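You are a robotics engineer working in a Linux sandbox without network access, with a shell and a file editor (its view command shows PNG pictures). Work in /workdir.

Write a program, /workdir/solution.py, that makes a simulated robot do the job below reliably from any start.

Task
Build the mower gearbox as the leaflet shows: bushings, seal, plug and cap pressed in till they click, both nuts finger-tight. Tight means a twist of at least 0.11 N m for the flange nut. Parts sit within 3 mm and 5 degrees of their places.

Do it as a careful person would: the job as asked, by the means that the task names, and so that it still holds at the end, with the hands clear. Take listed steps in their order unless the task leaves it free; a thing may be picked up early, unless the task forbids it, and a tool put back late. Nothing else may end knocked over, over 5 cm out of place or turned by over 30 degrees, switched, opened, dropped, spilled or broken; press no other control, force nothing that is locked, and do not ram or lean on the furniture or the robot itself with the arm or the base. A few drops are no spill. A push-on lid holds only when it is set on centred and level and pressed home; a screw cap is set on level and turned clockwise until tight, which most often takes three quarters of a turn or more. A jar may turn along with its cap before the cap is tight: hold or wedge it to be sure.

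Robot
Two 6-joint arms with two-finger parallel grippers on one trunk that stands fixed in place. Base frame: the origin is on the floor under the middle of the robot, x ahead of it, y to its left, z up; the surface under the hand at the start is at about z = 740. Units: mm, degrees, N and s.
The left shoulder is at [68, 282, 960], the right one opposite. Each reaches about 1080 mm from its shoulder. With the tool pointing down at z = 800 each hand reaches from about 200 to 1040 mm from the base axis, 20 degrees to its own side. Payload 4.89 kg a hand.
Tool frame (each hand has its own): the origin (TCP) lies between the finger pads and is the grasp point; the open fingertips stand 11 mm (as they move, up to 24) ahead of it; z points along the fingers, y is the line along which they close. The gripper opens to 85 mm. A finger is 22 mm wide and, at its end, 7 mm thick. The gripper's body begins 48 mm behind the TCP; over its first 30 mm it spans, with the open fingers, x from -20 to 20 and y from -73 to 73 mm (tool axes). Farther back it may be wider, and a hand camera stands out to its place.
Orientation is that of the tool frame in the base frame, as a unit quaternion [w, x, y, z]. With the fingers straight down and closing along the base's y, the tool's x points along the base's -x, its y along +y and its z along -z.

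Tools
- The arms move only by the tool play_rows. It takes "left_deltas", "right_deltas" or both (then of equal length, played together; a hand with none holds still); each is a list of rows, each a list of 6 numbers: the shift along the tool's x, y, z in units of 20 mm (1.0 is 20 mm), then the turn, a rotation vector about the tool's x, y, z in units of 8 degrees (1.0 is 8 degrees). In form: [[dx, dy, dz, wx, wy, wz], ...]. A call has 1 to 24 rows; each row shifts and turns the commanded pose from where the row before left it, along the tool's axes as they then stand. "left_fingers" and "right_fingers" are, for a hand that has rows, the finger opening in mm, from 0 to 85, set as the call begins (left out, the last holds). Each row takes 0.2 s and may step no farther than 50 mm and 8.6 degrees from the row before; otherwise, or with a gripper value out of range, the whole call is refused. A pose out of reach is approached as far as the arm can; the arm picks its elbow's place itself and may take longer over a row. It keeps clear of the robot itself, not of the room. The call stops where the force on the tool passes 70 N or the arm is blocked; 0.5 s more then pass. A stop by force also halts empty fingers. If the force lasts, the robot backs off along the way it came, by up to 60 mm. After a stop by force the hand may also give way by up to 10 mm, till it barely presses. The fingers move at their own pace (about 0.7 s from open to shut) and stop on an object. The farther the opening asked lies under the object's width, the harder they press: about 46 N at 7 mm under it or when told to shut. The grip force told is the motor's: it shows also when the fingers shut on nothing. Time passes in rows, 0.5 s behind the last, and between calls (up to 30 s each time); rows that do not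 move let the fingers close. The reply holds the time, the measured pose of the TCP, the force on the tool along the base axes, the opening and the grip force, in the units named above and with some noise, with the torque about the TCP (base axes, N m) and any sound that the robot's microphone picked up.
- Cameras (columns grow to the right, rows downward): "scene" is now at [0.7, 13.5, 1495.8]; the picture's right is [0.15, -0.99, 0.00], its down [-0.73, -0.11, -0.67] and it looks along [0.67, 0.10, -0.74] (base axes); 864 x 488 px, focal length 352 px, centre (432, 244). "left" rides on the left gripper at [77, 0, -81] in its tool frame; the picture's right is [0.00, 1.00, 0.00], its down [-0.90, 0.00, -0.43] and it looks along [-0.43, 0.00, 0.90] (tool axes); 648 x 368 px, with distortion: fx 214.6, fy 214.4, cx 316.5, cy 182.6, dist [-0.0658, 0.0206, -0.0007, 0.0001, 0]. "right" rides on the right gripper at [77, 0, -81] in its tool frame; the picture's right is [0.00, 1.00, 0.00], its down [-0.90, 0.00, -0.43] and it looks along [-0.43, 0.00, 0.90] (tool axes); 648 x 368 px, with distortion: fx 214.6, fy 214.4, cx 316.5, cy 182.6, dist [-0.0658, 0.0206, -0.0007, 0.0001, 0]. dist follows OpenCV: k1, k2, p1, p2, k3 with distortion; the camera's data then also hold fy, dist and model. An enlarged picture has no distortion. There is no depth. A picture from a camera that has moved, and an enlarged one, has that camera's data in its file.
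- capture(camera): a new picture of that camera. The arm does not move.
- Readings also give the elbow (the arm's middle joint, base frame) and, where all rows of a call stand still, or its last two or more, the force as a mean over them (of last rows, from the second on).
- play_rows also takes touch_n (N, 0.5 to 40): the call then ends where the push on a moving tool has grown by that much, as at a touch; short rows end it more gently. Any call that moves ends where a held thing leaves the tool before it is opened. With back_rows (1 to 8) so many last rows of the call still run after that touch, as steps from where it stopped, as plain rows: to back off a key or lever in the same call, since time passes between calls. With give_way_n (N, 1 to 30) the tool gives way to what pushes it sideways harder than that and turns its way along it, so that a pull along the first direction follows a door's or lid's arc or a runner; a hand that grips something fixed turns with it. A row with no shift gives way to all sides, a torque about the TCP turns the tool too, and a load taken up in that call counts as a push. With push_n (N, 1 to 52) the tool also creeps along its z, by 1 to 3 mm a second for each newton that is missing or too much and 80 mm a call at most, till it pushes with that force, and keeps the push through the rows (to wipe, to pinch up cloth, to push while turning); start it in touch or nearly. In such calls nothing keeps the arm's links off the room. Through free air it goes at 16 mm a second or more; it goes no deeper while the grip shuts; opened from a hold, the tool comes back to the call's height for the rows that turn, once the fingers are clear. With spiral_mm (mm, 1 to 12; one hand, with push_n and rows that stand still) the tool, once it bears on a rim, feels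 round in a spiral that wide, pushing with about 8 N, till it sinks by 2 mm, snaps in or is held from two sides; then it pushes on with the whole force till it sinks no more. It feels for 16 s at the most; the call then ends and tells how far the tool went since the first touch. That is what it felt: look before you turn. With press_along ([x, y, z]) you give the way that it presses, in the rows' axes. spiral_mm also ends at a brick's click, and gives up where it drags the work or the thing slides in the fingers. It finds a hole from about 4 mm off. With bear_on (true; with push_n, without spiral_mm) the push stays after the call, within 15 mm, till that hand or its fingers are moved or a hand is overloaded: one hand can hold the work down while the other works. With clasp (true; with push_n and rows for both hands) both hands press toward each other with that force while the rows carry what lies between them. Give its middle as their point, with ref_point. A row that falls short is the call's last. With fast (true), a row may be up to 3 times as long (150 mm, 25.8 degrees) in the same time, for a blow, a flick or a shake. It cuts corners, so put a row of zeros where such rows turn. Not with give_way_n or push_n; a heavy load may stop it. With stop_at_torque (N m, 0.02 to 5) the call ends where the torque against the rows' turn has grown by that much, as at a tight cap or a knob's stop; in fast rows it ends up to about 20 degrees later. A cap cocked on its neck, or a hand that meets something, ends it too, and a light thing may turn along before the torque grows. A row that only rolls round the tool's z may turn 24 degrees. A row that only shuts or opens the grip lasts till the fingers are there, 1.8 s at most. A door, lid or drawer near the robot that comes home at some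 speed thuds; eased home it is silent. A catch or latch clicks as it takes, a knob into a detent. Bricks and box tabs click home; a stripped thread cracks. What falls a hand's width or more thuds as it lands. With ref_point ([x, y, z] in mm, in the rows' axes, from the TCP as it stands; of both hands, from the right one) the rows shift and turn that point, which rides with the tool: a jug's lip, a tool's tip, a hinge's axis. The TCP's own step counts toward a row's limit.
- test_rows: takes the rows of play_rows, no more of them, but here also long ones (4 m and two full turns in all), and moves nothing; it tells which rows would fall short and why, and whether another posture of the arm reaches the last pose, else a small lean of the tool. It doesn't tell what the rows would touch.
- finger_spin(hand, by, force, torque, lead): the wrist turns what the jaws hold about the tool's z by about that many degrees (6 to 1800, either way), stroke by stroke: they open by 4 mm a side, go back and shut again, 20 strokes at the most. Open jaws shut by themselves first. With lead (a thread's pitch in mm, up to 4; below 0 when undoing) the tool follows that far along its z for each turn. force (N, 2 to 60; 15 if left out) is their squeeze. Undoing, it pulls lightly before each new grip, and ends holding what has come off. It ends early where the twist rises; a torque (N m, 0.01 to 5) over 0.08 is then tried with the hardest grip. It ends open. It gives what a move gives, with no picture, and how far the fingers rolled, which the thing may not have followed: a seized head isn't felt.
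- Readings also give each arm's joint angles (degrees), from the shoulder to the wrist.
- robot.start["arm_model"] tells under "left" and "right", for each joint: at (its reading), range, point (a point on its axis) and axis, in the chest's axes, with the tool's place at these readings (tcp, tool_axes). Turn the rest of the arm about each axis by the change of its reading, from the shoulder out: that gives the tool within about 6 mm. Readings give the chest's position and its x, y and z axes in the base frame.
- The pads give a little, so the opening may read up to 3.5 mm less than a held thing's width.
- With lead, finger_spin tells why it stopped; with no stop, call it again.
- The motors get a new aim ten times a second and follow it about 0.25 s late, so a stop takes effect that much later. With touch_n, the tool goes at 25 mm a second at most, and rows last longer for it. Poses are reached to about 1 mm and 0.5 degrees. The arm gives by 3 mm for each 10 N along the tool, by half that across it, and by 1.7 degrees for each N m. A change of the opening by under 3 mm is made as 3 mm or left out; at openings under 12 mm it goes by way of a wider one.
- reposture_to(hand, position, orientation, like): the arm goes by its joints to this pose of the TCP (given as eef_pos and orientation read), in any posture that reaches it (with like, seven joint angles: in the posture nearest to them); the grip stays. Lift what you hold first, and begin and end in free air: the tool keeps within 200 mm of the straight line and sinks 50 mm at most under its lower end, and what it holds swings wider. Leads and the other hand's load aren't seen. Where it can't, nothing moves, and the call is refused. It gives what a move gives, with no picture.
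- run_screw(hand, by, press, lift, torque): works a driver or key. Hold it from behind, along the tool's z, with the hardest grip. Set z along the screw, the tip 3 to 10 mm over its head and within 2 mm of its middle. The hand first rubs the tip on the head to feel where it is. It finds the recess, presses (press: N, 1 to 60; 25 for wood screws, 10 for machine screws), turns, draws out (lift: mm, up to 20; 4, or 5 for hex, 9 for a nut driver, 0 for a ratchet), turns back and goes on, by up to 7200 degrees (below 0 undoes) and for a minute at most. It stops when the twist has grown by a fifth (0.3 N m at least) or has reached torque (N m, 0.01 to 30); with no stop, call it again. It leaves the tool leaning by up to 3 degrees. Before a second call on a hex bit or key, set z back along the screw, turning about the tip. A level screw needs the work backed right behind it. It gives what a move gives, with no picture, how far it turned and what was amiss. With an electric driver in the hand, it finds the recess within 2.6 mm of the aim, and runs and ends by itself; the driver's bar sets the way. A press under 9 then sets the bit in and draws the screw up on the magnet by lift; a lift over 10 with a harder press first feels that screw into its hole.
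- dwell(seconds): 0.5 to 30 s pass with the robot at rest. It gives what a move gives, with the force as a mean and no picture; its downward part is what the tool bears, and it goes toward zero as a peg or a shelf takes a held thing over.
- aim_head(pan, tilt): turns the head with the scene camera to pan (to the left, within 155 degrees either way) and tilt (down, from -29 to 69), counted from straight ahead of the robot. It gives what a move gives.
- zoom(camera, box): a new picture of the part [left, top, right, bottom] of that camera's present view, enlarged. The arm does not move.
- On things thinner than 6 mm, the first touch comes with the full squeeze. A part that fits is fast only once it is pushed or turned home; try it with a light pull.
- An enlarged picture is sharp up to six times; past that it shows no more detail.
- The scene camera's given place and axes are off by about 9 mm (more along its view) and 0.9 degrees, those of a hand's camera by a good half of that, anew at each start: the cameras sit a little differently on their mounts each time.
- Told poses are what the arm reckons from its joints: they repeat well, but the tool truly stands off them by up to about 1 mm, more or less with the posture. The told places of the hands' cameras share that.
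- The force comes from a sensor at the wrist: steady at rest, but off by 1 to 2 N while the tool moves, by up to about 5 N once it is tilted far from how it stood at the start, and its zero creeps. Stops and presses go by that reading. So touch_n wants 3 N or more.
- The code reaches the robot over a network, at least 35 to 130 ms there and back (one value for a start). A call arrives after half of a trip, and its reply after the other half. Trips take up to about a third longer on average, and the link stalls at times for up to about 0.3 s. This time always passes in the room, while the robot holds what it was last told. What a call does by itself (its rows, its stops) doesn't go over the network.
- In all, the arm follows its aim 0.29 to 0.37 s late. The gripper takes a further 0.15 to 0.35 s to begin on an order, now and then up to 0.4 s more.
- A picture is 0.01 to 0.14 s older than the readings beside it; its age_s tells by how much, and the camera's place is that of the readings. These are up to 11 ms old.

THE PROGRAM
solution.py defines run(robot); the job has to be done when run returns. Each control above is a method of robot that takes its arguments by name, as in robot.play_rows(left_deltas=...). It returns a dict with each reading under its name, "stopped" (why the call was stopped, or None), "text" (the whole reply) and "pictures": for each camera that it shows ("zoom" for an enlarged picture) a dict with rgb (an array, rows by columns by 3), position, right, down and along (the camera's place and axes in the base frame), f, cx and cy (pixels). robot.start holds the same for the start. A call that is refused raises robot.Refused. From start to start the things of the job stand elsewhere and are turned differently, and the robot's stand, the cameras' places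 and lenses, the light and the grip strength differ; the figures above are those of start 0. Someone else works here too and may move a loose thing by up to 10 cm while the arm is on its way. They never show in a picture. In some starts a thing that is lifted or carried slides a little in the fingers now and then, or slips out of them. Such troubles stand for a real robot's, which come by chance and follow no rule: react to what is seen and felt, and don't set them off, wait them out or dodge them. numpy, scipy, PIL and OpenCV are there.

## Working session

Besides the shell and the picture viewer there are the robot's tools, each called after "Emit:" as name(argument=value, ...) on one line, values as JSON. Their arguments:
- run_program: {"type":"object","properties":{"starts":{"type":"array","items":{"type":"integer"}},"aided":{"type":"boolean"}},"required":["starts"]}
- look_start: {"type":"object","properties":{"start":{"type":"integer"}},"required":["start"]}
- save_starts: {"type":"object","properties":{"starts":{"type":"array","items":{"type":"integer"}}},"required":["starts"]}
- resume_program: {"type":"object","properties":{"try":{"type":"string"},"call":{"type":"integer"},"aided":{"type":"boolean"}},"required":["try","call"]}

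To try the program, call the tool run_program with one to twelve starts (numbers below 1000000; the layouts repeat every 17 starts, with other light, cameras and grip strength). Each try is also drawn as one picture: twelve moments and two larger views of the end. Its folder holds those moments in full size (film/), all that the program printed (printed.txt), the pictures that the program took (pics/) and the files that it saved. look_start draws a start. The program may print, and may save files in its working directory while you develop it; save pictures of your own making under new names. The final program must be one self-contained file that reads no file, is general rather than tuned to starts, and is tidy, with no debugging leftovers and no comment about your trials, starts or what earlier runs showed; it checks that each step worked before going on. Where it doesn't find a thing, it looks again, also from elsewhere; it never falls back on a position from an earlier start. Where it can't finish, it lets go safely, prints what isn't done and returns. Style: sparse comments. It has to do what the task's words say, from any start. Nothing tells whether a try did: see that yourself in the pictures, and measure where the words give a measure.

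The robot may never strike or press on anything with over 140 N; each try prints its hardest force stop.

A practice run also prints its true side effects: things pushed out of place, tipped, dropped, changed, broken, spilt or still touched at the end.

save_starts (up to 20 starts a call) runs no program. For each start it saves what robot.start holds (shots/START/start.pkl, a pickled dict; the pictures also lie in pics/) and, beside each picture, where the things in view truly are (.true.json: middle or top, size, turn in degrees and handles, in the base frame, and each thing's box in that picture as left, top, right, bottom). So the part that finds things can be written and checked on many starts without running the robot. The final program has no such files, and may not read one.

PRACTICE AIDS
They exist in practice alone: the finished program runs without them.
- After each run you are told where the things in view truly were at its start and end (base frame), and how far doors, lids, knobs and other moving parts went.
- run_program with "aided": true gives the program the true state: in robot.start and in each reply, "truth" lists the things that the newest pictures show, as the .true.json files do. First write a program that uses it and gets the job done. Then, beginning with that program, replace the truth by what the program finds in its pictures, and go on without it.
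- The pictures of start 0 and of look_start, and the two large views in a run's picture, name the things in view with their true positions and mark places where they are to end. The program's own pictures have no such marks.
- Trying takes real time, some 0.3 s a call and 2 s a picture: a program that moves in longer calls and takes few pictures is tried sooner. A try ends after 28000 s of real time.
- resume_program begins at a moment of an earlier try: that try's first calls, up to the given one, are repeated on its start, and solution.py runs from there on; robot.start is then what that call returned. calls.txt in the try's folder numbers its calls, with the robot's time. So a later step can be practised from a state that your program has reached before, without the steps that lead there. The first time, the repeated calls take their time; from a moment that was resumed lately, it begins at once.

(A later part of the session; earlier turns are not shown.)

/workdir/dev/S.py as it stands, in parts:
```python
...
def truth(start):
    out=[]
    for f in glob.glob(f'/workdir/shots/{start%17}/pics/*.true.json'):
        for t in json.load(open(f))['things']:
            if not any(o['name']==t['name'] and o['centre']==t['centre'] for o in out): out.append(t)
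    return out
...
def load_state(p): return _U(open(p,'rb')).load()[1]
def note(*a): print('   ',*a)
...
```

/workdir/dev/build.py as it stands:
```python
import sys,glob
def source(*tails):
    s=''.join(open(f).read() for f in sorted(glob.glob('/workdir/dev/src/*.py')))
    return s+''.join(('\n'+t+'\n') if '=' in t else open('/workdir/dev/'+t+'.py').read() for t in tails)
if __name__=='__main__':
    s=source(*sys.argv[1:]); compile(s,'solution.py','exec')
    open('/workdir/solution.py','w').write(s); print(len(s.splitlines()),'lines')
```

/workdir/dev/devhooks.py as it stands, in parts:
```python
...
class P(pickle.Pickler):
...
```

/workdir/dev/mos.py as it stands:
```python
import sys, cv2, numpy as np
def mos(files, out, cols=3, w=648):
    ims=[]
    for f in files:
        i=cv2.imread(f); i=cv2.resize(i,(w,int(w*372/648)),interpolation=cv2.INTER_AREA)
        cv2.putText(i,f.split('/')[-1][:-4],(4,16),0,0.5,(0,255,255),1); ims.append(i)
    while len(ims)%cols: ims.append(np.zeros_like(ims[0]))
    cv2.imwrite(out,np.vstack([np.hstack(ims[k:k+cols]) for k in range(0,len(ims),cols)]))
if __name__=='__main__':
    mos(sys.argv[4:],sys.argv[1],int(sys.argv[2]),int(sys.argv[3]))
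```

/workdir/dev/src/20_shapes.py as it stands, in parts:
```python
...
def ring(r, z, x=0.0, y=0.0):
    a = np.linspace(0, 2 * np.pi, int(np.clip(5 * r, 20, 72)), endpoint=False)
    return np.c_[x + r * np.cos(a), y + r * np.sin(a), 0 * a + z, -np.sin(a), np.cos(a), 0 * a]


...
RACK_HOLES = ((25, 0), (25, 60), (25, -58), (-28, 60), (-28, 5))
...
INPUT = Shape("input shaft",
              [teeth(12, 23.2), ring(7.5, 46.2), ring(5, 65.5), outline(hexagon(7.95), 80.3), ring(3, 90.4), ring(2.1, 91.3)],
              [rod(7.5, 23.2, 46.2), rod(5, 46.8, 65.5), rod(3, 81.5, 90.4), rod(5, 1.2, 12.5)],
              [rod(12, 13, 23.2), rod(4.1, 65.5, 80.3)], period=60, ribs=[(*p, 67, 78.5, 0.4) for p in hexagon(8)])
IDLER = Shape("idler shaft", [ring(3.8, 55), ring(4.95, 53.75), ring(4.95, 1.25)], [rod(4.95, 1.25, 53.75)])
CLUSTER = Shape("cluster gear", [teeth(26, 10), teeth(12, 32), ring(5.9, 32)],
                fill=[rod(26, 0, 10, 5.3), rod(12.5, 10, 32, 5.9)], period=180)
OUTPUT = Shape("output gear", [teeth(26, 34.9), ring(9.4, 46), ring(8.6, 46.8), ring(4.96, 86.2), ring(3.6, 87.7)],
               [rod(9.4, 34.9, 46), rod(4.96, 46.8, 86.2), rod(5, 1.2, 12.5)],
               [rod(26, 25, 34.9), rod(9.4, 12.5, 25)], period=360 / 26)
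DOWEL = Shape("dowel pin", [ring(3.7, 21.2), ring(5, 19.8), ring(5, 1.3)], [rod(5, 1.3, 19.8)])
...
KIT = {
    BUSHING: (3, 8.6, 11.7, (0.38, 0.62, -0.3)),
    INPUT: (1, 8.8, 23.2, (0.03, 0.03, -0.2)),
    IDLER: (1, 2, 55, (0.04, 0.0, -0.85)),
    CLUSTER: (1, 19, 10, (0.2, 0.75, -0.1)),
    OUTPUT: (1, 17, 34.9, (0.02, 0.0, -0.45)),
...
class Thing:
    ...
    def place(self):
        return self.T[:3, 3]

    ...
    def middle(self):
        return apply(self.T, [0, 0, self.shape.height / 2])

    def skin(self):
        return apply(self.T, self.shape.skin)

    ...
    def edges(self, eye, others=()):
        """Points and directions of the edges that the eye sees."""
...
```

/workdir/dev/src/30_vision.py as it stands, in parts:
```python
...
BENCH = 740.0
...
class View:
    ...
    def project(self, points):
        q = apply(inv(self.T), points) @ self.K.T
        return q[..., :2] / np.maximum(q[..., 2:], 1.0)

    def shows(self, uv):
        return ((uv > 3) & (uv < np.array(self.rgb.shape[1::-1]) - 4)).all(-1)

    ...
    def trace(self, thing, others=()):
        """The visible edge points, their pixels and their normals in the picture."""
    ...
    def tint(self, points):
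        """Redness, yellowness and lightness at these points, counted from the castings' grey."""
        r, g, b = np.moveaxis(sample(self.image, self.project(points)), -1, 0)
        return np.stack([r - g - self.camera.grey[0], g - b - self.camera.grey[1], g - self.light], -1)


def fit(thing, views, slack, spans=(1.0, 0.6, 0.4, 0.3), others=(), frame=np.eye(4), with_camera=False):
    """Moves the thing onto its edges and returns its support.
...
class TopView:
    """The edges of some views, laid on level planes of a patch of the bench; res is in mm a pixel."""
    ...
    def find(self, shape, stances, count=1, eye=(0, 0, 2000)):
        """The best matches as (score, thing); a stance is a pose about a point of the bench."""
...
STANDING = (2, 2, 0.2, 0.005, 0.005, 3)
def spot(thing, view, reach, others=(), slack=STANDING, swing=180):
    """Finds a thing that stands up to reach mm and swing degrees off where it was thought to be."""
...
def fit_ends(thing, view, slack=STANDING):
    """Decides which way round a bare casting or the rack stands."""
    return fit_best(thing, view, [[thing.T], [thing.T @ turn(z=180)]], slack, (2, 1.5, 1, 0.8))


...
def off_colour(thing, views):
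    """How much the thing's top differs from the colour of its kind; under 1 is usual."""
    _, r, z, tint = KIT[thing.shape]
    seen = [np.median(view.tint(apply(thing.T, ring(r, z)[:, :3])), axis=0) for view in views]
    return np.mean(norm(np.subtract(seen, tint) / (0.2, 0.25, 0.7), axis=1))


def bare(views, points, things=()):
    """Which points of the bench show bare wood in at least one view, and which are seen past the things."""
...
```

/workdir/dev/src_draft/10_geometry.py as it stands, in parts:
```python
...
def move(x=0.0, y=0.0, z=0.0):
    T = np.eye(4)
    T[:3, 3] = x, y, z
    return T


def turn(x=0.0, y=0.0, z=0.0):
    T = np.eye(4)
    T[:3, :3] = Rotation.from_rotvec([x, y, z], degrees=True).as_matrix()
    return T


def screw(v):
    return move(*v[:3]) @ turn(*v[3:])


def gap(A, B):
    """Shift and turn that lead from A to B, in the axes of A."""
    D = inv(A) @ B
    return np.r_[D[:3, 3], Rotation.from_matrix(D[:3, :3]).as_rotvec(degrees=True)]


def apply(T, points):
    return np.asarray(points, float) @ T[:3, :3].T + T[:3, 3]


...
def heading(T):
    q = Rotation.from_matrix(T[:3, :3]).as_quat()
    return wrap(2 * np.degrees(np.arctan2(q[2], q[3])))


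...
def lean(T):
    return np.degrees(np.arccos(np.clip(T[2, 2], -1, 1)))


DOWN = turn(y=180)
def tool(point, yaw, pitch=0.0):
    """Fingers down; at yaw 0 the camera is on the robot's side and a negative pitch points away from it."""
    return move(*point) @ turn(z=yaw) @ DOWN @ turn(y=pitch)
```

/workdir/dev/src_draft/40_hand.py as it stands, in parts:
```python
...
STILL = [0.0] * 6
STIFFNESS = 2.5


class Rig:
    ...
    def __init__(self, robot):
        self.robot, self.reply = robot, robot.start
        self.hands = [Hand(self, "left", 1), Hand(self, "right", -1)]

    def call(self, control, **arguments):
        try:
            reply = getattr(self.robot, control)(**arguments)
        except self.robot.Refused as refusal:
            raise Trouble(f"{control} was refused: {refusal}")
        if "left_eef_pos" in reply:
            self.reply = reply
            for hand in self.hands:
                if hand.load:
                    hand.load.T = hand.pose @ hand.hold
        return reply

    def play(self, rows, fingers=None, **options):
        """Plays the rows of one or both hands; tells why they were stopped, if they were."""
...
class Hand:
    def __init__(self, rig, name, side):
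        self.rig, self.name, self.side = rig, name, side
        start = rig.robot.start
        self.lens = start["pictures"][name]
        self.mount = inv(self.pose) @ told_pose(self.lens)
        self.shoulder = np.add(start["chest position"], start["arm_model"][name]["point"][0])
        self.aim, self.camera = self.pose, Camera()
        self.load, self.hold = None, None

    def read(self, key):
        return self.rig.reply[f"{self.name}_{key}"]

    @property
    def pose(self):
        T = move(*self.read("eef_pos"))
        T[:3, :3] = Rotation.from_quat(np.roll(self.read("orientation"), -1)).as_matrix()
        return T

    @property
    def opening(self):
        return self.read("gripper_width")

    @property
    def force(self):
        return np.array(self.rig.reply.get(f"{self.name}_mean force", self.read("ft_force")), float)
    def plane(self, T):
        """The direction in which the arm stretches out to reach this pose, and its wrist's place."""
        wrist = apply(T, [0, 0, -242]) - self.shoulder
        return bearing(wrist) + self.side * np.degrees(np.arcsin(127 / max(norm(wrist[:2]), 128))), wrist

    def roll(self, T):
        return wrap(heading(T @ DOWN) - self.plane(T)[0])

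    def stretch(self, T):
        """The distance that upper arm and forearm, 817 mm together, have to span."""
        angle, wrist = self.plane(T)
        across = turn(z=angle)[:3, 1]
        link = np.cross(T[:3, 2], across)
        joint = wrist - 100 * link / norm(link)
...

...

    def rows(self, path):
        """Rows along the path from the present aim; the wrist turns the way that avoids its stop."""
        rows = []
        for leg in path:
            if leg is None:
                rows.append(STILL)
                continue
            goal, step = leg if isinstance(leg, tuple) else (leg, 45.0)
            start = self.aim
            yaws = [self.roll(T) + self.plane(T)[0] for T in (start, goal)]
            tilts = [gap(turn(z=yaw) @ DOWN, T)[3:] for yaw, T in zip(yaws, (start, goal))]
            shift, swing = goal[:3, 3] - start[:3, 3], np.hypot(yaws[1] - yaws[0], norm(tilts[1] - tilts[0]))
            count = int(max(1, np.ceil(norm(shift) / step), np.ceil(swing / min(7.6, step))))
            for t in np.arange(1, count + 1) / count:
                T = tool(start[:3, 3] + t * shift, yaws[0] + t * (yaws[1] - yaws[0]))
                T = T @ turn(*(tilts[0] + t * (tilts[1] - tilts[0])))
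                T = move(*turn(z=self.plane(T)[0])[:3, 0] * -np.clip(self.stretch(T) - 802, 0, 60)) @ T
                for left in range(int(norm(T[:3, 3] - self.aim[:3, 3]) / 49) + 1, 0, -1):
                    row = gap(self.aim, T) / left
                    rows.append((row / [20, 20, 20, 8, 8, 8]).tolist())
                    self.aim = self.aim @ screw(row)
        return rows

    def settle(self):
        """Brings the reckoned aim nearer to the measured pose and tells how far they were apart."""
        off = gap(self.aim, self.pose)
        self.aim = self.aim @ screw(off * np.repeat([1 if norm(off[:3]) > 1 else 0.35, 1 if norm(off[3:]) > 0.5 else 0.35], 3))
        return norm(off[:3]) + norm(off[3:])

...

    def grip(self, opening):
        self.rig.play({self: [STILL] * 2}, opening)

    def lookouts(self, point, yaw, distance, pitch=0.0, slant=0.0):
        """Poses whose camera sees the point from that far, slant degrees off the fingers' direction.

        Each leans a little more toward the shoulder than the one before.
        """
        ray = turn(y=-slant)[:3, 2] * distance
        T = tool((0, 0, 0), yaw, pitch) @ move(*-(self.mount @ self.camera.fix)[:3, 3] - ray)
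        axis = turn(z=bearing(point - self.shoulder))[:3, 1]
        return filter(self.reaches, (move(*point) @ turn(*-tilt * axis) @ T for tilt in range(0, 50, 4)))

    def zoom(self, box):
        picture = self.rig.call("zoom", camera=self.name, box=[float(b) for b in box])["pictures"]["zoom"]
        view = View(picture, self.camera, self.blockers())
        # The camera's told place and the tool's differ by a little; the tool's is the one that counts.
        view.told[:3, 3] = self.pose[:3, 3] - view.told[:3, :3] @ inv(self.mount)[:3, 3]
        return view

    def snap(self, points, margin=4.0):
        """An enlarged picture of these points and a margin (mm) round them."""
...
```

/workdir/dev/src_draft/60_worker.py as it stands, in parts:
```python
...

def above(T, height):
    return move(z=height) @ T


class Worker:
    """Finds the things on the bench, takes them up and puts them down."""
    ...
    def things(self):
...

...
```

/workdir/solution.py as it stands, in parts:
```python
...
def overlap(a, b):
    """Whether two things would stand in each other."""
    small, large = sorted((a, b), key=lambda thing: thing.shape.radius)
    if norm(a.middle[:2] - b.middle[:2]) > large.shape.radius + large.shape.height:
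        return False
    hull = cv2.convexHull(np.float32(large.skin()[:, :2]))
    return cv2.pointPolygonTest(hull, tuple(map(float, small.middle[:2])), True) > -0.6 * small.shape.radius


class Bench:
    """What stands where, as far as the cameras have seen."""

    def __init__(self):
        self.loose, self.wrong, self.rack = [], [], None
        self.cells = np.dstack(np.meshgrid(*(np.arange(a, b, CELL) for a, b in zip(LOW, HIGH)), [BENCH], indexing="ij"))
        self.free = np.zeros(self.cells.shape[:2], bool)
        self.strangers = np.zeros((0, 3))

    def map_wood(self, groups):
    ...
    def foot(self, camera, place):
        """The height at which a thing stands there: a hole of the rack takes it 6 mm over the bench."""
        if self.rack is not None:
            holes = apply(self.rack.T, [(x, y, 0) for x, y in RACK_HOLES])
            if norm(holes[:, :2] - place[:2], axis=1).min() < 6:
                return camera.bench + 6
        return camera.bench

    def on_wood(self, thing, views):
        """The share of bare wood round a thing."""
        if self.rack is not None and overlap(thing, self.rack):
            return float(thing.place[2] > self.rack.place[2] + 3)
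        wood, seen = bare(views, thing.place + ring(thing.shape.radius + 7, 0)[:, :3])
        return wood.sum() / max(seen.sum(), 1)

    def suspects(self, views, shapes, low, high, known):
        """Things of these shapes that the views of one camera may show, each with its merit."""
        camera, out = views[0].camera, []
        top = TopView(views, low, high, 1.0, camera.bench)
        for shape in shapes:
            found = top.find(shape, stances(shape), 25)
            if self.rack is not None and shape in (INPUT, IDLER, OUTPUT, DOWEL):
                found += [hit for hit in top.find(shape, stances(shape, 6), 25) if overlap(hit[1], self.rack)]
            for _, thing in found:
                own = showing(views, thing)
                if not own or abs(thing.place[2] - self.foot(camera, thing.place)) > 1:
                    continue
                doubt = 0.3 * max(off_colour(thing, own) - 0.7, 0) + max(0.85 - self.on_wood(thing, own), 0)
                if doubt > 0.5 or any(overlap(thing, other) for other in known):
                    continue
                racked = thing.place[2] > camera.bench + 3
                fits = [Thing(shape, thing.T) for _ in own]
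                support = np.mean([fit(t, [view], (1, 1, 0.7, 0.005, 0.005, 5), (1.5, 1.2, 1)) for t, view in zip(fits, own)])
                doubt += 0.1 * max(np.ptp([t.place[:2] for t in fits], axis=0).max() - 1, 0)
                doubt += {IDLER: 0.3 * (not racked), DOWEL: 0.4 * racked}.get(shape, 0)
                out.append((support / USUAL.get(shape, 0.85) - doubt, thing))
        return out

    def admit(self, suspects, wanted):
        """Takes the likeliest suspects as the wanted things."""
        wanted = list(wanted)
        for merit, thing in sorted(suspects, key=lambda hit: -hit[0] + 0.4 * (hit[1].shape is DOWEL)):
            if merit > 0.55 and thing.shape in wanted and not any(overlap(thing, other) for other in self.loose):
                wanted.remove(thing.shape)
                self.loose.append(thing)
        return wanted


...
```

```bash
cd /workdir/dev && cat > src/50_bench.py <<'E'


# ---------------------------------------------------------------- the bench

LOW, HIGH = np.array([330.0, -620.0]), np.array([1190.0, 760.0])
CELL = 4.0
USUAL = {INPUT: 0.55, OUTPUT: 0.65, CLUSTER: 0.68, DOWEL: 0.68}
ROUGH = (3, 3, 6, 0.3, 0.3, 3)


def stances(shape, z=0.0):
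    period = {INPUT: 30, CLUSTER: 360 / 26}.get(shape, shape.period)
    count = 90 if period == 360 else 4 if period else 1
    return [move(z=z) @ turn(z=a) for a in np.linspace(0, period, count, endpoint=False)]


def showing(views, thing):
    ends = apply(thing.T, [(0, 0, 0), (0, 0, min(thing.shape.height, 56))])
    return [view for view in views if view.shows(view.project(ends)).all()]


def make_out(top, views, shape, z=0.0):
    """The places where a large thing may stand as (support, thing), the likeliest first."""
    found = []
    for score, guess in top.find(shape, stances(shape, z), 5):
        own = [view for view in views if view.shows(view.project(guess.middle))]
        for view in sorted(own, key=lambda view: -len(view.trace(guess)[0]))[:2]:
            thing = Thing(shape, guess.T)
            spot(thing, view, 20, slack=ROUGH, swing=4)
            support = fit_ends(thing, view, ROUGH)
            thing.T = move(*thing.place[:2], guess.place[2]) @ turn(z=heading(thing.T))
            found.append((score + support, support, thing))
    return [hit[1:] for hit in sorted(found, key=lambda hit: -hit[0])]


def overlap(a, b):
    """Whether two things would stand in each other."""
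    small, large = sorted((a, b), key=lambda thing: thing.shape.radius)
    if norm(a.middle[:2] - b.middle[:2]) > large.shape.radius + large.shape.height:
        return False
    hull = cv2.convexHull(np.float32(large.skin()[:, :2]))
    return cv2.pointPolygonTest(hull, tuple(map(float, small.middle[:2])), True) > -0.6 * small.shape.radius


def paint(grid, points, margin, value, low=LOW):
    """Sets the cells that lie under the points' hull, grown by the margin."""
    hull = cv2.convexHull(np.int32((points[:, 1::-1] - low[::-1]) / CELL + 0.5))
    cv2.fillConvexPoly(grid, hull, value)
    cv2.polylines(grid, [hull], True, value, max(1, round(2 * margin / CELL)))
    return grid


class Bench:
    """What stands where, as far as the cameras have seen."""

    def __init__(self):
        self.loose, self.wrong, self.rack = [], [], None
        self.cells = np.dstack(np.meshgrid(*(np.arange(a, b, CELL) for a, b in zip(LOW, HIGH)), [BENCH], indexing="ij"))
        self.covered, self.wood, self.sure = np.zeros((3, *self.cells.shape[:2]), "u1")
        self.strangers = np.zeros((0, 3))

    def learn_wood(self, views):
        tints = [view.tint(self.cells)[view.shows(view.project(self.cells))] for view in views]
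        views[0].camera.wood = np.median(np.vstack(tints), axis=0)[:2]

    def chart(self, views, known):
        """Maps what else covers the wood, and takes it to be the taller the wider it is."""
        wood, seen = bare(views, self.cells, known)
        self.wood[seen], self.covered[seen] = wood[seen], ~wood[seen]
        for thing in known:
            paint(self.covered, thing.skin(), 6 + thing.shape.height / 5, 0)
        taken = cv2.medianBlur(self.covered, 3) & (np.cumsum(self.wood, axis=0) > 12)
        depth = CELL * cv2.distanceTransform(taken, cv2.DIST_L2, 3)
        count = np.cumsum(taken, axis=0)
        run = CELL * (count - np.maximum.accumulate(count * (1 - taken), axis=0))
        large = cv2.dilate(np.uint8(depth > 45), np.ones((31, 31))) > 0
        height = np.minimum(12 + 2.2 * np.where(large, run, depth), 270) * (depth > CELL)
        sparse = np.indices(height.shape).sum(0) % 3 == 0
        self.strangers = np.vstack([self.cells[(height > z) & (sparse | (depth < 12))] + (0, 0, z + 10)
                                    for z in range(10, 270, 20)])

    def free_places(self, thing, known, margin):
        """Where on the bench the thing could stand, turned as it is, with this much room all round."""
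        free = self.sure.copy()
        free[cv2.medianBlur(self.covered, 3) > 0] = 0
        for other in known:
            paint(free, other.skin(), 2, 0)
        size = int((thing.shape.radius + margin) / CELL) + 1
        print_ = paint(np.zeros((2 * size + 1,) * 2, "u1"), thing.skin(), margin, 1, thing.place[:2] - size * CELL)
        return self.cells[::3, ::3][cv2.erode(free, print_, borderValue=0)[::3, ::3] > 0]

    def foot(self, camera, place):
        """The height at which a thing stands there: a hole of the rack takes it 6 mm over the bench."""
        holes = apply(self.rack.T, [(x, y, 0) for x, y in RACK_HOLES])
        return camera.bench + 6 * (norm(holes[:, :2] - place[:2], axis=1).min() < 6)

    def on_wood(self, thing, views):
        """The share of bare wood round a thing."""
        if overlap(thing, self.rack):
            return float(thing.place[2] > self.rack.place[2] + 3)
        wood, seen = bare(views, thing.place + ring(thing.shape.radius + 7, 0)[:, :3])
        return wood.sum() / max(seen.sum(), 1)

    def suspects(self, views, shapes, low, high, known):
        """Things of these shapes that the views of one camera may show, each with its merit."""
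        camera, out = views[0].camera, []
        top = TopView(views, low, high, 1.0, camera.bench)
        for shape in shapes:
            found = top.find(shape, stances(shape), 25)
            if shape in (INPUT, IDLER, OUTPUT, DOWEL):
                found += [hit for hit in top.find(shape, stances(shape, 6), 25) if overlap(hit[1], self.rack)]
            for _, thing in found:
                own = showing(views, thing)
                if not own or abs(thing.place[2] - self.foot(camera, thing.place)) > 1:
                    continue
                doubt = 0.3 * max(off_colour(thing, own) - 0.7, 0) + max(0.85 - self.on_wood(thing, own), 0)
                if doubt > 0.5 or any(overlap(thing, other) for other in known):
                    continue
                racked = thing.place[2] > camera.bench + 3
                fits = [Thing(shape, thing.T) for _ in own]
                support = np.mean([fit(t, [view], (1, 1, 0.7, 0.005, 0.005, 5), (1.5, 1.2, 1)) for t, view in zip(fits, own)])
                doubt += 0.1 * max(np.ptp([t.place[:2] for t in fits], axis=0).max() - 1, 0)
                doubt += {IDLER: 0.3 * (not racked), DOWEL: 0.4 * racked}.get(shape, 0)
                doubt += 0.25 * sum(other.shape is shape and overlap(thing, other) for other in self.wrong)
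                out.append((support / USUAL.get(shape, 0.85) - doubt, thing))
        return out

    def admit(self, suspects, wanted):
        """Takes the likeliest suspects as the wanted things."""
        wanted = list(wanted)
        for merit, thing in sorted(suspects, key=lambda hit: -hit[0] + 0.4 * (hit[1].shape is DOWEL)):
            if merit > 0.55 and thing.shape in wanted and not any(overlap(thing, other) for other in self.loose):
                wanted.remove(thing.shape)
                self.loose.append(thing)

    def forget_moved(self, views, known):
        """Drops the small things that the views would show if they were still there."""
        for thing in [thing for thing in self.loose if thing.shape in KIT]:
            own = [view for view in showing(views, thing)
                   if len(view.trace(thing, known)[0]) > 0.7 * len(thing.edges(view.eye)[0])]
            supports = [fit(Thing(thing.shape, thing.T), [view], STANDING, (2.5, 1.5, 1.2, 1)) for view in own]
            if own and max(supports) < 0.5 * USUAL.get(thing.shape, 0.85):
                self.loose.remove(thing)
E
sed -i 's/print_/stamp/g' src/50_bench.py
python3 - <<'E'
p='/workdir/dev/src/40_hand.py'; s=open(p).read()
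s=s.replace('''STIFFNESS = 2.5
''','''STIFFNESS = 2.5
SPAN = 880.0
''')
s=s.replace('''        self.robot, self.reply = robot, robot.start
''','''        self.robot, self.reply, self.clicked = robot, robot.start, False
''')
s=s.replace('''        if "left_eef_pos" in reply:
''','''        self.clicked |= any(row.startswith("heard") and ("snap" in row or "click" in row) for row in reply["text"].splitlines())
        if "left_eef_pos" in reply:
''')
s=s.replace('''        self.load, self.hold = None, None
''','''        self.load, self.hold, self.grasp, self.width = None, None, None, 0.0
''')
s=s.replace('''    @property
    def force(self):
        return np.array(self.rig.reply.get(f"{self.name}_mean force", self.read("ft_force")), float)

''','')
a=s.index('    def rows(self'); b=s.index('    def settle')
s=s[:a]+'''    def spans(self, points, spare=0.0):
        """Whether the hand can work straight down at these points of the bench."""
        return norm(points[..., :2] - self.shoulder[:2], axis=-1) < SPAN - spare

    def between(self, start, goal, step=45.0):
        """Poses that lead to the goal; the wrist turns the way that avoids its stop."""
        yaws = [self.roll(T) + self.plane(T)[0] for T in (start, goal)]
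        tilts = [gap(turn(z=yaw) @ DOWN, T)[3:] for yaw, T in zip(yaws, (start, goal))]
        shift, swing = goal[:3, 3] - start[:3, 3], np.hypot(yaws[1] - yaws[0], norm(tilts[1] - tilts[0]))
        count = int(max(1, np.ceil(norm(shift) / step), np.ceil(swing / min(7.6, step))))
        for t in np.arange(1, count + 1) / count:
            T = tool(start[:3, 3] + t * shift, yaws[0] + t * (yaws[1] - yaws[0]))
            T = T @ turn(*(tilts[0] + t * (tilts[1] - tilts[0])))
            yield move(*turn(z=self.plane(T)[0])[:3, 0] * -np.clip(self.stretch(T) - 802, 0, 60)) @ T

    def rows(self, path):
        """Rows from the present aim along a path; None in it is a pause."""
        rows = []
        for leg in path:
            if leg is None:
                rows.append(STILL)
                continue
            for T in self.between(self.aim, *(leg if isinstance(leg, tuple) else [leg])):
                for left in range(int(norm(T[:3, 3] - self.aim[:3, 3]) / 49) + 1, 0, -1):
                    row = gap(self.aim, T) / left
                    rows.append((row / [20, 20, 20, 8, 8, 8]).tolist())
                    self.aim = self.aim @ screw(row)
        return rows

'''+s[b:]
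s=s.replace('''    def grip(self, opening):
        self.rig.play({self: [STILL] * 2}, opening)
''','''    def grip(self, opening):
        if self.rig.play({self: [STILL] * 2}, opening):
            self.rig.play({self: [STILL] * 2})
        self.settle()

    def lower(self, goal, force, beyond=6.0, step=3.0):
        """Goes down to beyond the goal unless pushed back that hard; returns the height left over the goal."""
        stopped = self.rig.play({self: self.rows([(above(goal, -beyond), step), None, None])}, touch_n=force)
        left = self.pose[2, 3] - goal[2, 3]
        if stopped:
            self.aim = above(goal, left)
        note("lower", left, gap(goal, self.pose))
        return left

    def press(self, force, count=12, **options):
        """Pushes straight down with this force."""
        if lean(self.aim @ DOWN) > 2:
            options["press_along"] = (-self.aim[2, :3]).tolist()
        self.rig.play({self: [STILL] * count}, push_n=force, **options)
        self.aim = above(self.pose, 0 if "spiral_mm" in options else -self.read("ft_force")[2] / STIFFNESS)
''')
open(p,'w').write(s)
p='/workdir/dev/src/10_geometry.py'; s=open(p).read()
s=s.replace('''def screw(v):''','''def above(T, height):
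    return move(z=height) @ T


def screw(v):''')
open(p,'w').write(s)
E
grep -h "heard" /workdir/runs/01[3-7]_start7/log.txt | cut -c1-260 | head -5
```

```text
#64 t=97.4 r=193  push_n=50 left=12 [642.0, 118.6, 778.7] F[-12.4, 5.3, 50.0] w0.0 heard: snap
#82 t=126.9 r=322  push_n=50 left=12 [637.9, 82.0, 778.7] F[-12.6, 6.0, 49.5] w0.0 heard: snap
#102 t=165.2 r=524  push_n=50 left=12 [634.8, 44.8, 778.7] F[-12.8, 6.9, 49.0] w0.0 heard: snap
#249 t=607.0 r=122  push_n=50 left=12 [639.2, 80.1, 841.3] F[-7.3, 4.1, 49.8] w0.0 heard: snap
#249 t=607.3 r=106  push_n=50 left=12 [640.0, 80.1, 841.2] F[-7.0, 3.7, 49.8] w0.0 heard: snap
```

```bash
cd /workdir && cat > /tmp/t9.py <<'E'
exec(open('/workdir/dev/S.py').read())
job=load_state('runs/013_start7/state_0.pkl')
for s in range(17):
    tr=truth(s); P=np.array([t['centre'] for t in tr]); d={t['name']:t for t in tr}
    print(s,'idler',d.get('idler shaft',{}).get('centre'),'x',P[:,0].min(),P[:,0].max(),'y',P[:,1].min(),P[:,1].max(),'cover',d['gear cover']['centre'][:2],d['gear cover']['yaw'])
for y in (130,-130):
  for x in (470,645,820,1000):
    print([(next(h.lookouts(np.array([x,70+260*h.side+y,740.]),0,320,0,10))@move(z=11))[:3,3].round().tolist() for h in job.hands])
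E
python3 /tmp/t9.py; python3 dev/mos.py /tmp/a.png 3 640 shots/{6,11,13,15,10,2}/pics/*scene.png
```

```text
0 idler [825.0, 365.0, 773.0] x 502.0 826.0 y -200.0 539.0 cover [811.0, -14.0] 115.0
1 idler [875.0, 365.0, 773.0] x 612.0 940.0 y -255.0 521.0 cover [831.0, -147.0] -128.0
2 idler [875.0, 215.0, 773.0] x 522.0 985.0 y -288.0 363.0 cover [823.0, -266.0] 90.0
3 idler [875.0, 365.0, 773.0] x 608.0 925.0 y -215.0 491.0 cover [840.0, -126.0] 81.0
4 idler [825.0, 215.0, 773.0] x 465.0 889.0 y -365.0 314.0 cover [670.0, -354.0] -102.0
5 idler [825.0, 265.0, 773.0] x 463.0 876.0 y -315.0 394.0 cover [503.0, 14.0] -79.0
6 idler [725.0, 315.0, 773.0] x 425.0 787.0 y -206.0 485.0 cover [479.0, -206.0] 54.0
7 idler [775.0, 315.0, 773.0] x 501.0 843.0 y -285.0 498.0 cover [806.0, -241.0] -174.0
8 idler [925.0, 365.0, 773.0] x 586.0 993.0 y -106.0 447.0 cover [917.0, -4.0] -96.0
9 idler [725.0, 215.0, 773.0] x 429.0 790.0 y -377.0 362.0 cover [693.0, -240.0] 30.0
10 idler [925.0, 215.0, 773.0] x 619.0 1060.0 y -342.0 374.0 cover [619.0, -342.0] 174.0
11 idler [775.0, 265.0, 773.0] x 470.0 825.0 y -261.0 432.0 cover [698.0, -168.0] -5.0
12 idler [925.0, 265.0, 773.0] x 582.0 998.0 y -371.0 423.0 cover [922.0, -216.0] 134.0
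13 idler [775.0, 365.0, 773.0] x 522.0 807.0 y -119.0 521.0 cover [777.0, -48.0] -80.0
14 idler [875.0, 265.0, 773.0] x 555.0 937.0 y -346.0 314.0 cover [825.0, -202.0] -69.0
15 idler [825.0, 165.0, 773.0] x 562.0 913.0 y -367.0 213.0 cover [807.0, -365.0] 98.0
16 idler [775.0, 265.0, 773.0] x 495.0 839.0 y -227.0 438.0 cover [776.0, -227.0] 74.0
[[489.0, 458.0, 956.0], [488.0, -59.0, 960.0]]
[[664.0, 458.0, 956.0], [663.0, -59.0, 960.0]]
[[839.0, 458.0, 956.0], [838.0, -59.0, 960.0]]
[[974.0, 456.0, 955.0], [947.0, -86.0, 952.0]]
[[489.0, 198.0, 956.0], [488.0, -319.0, 960.0]]
[[664.0, 198.0, 956.0], [663.0, -319.0, 960.0]]
[[839.0, 198.0, 956.0], [838.0, -319.0, 960.0]]
[[960.0, 211.0, 953.0], [972.0, -324.0, 958.0]]
```

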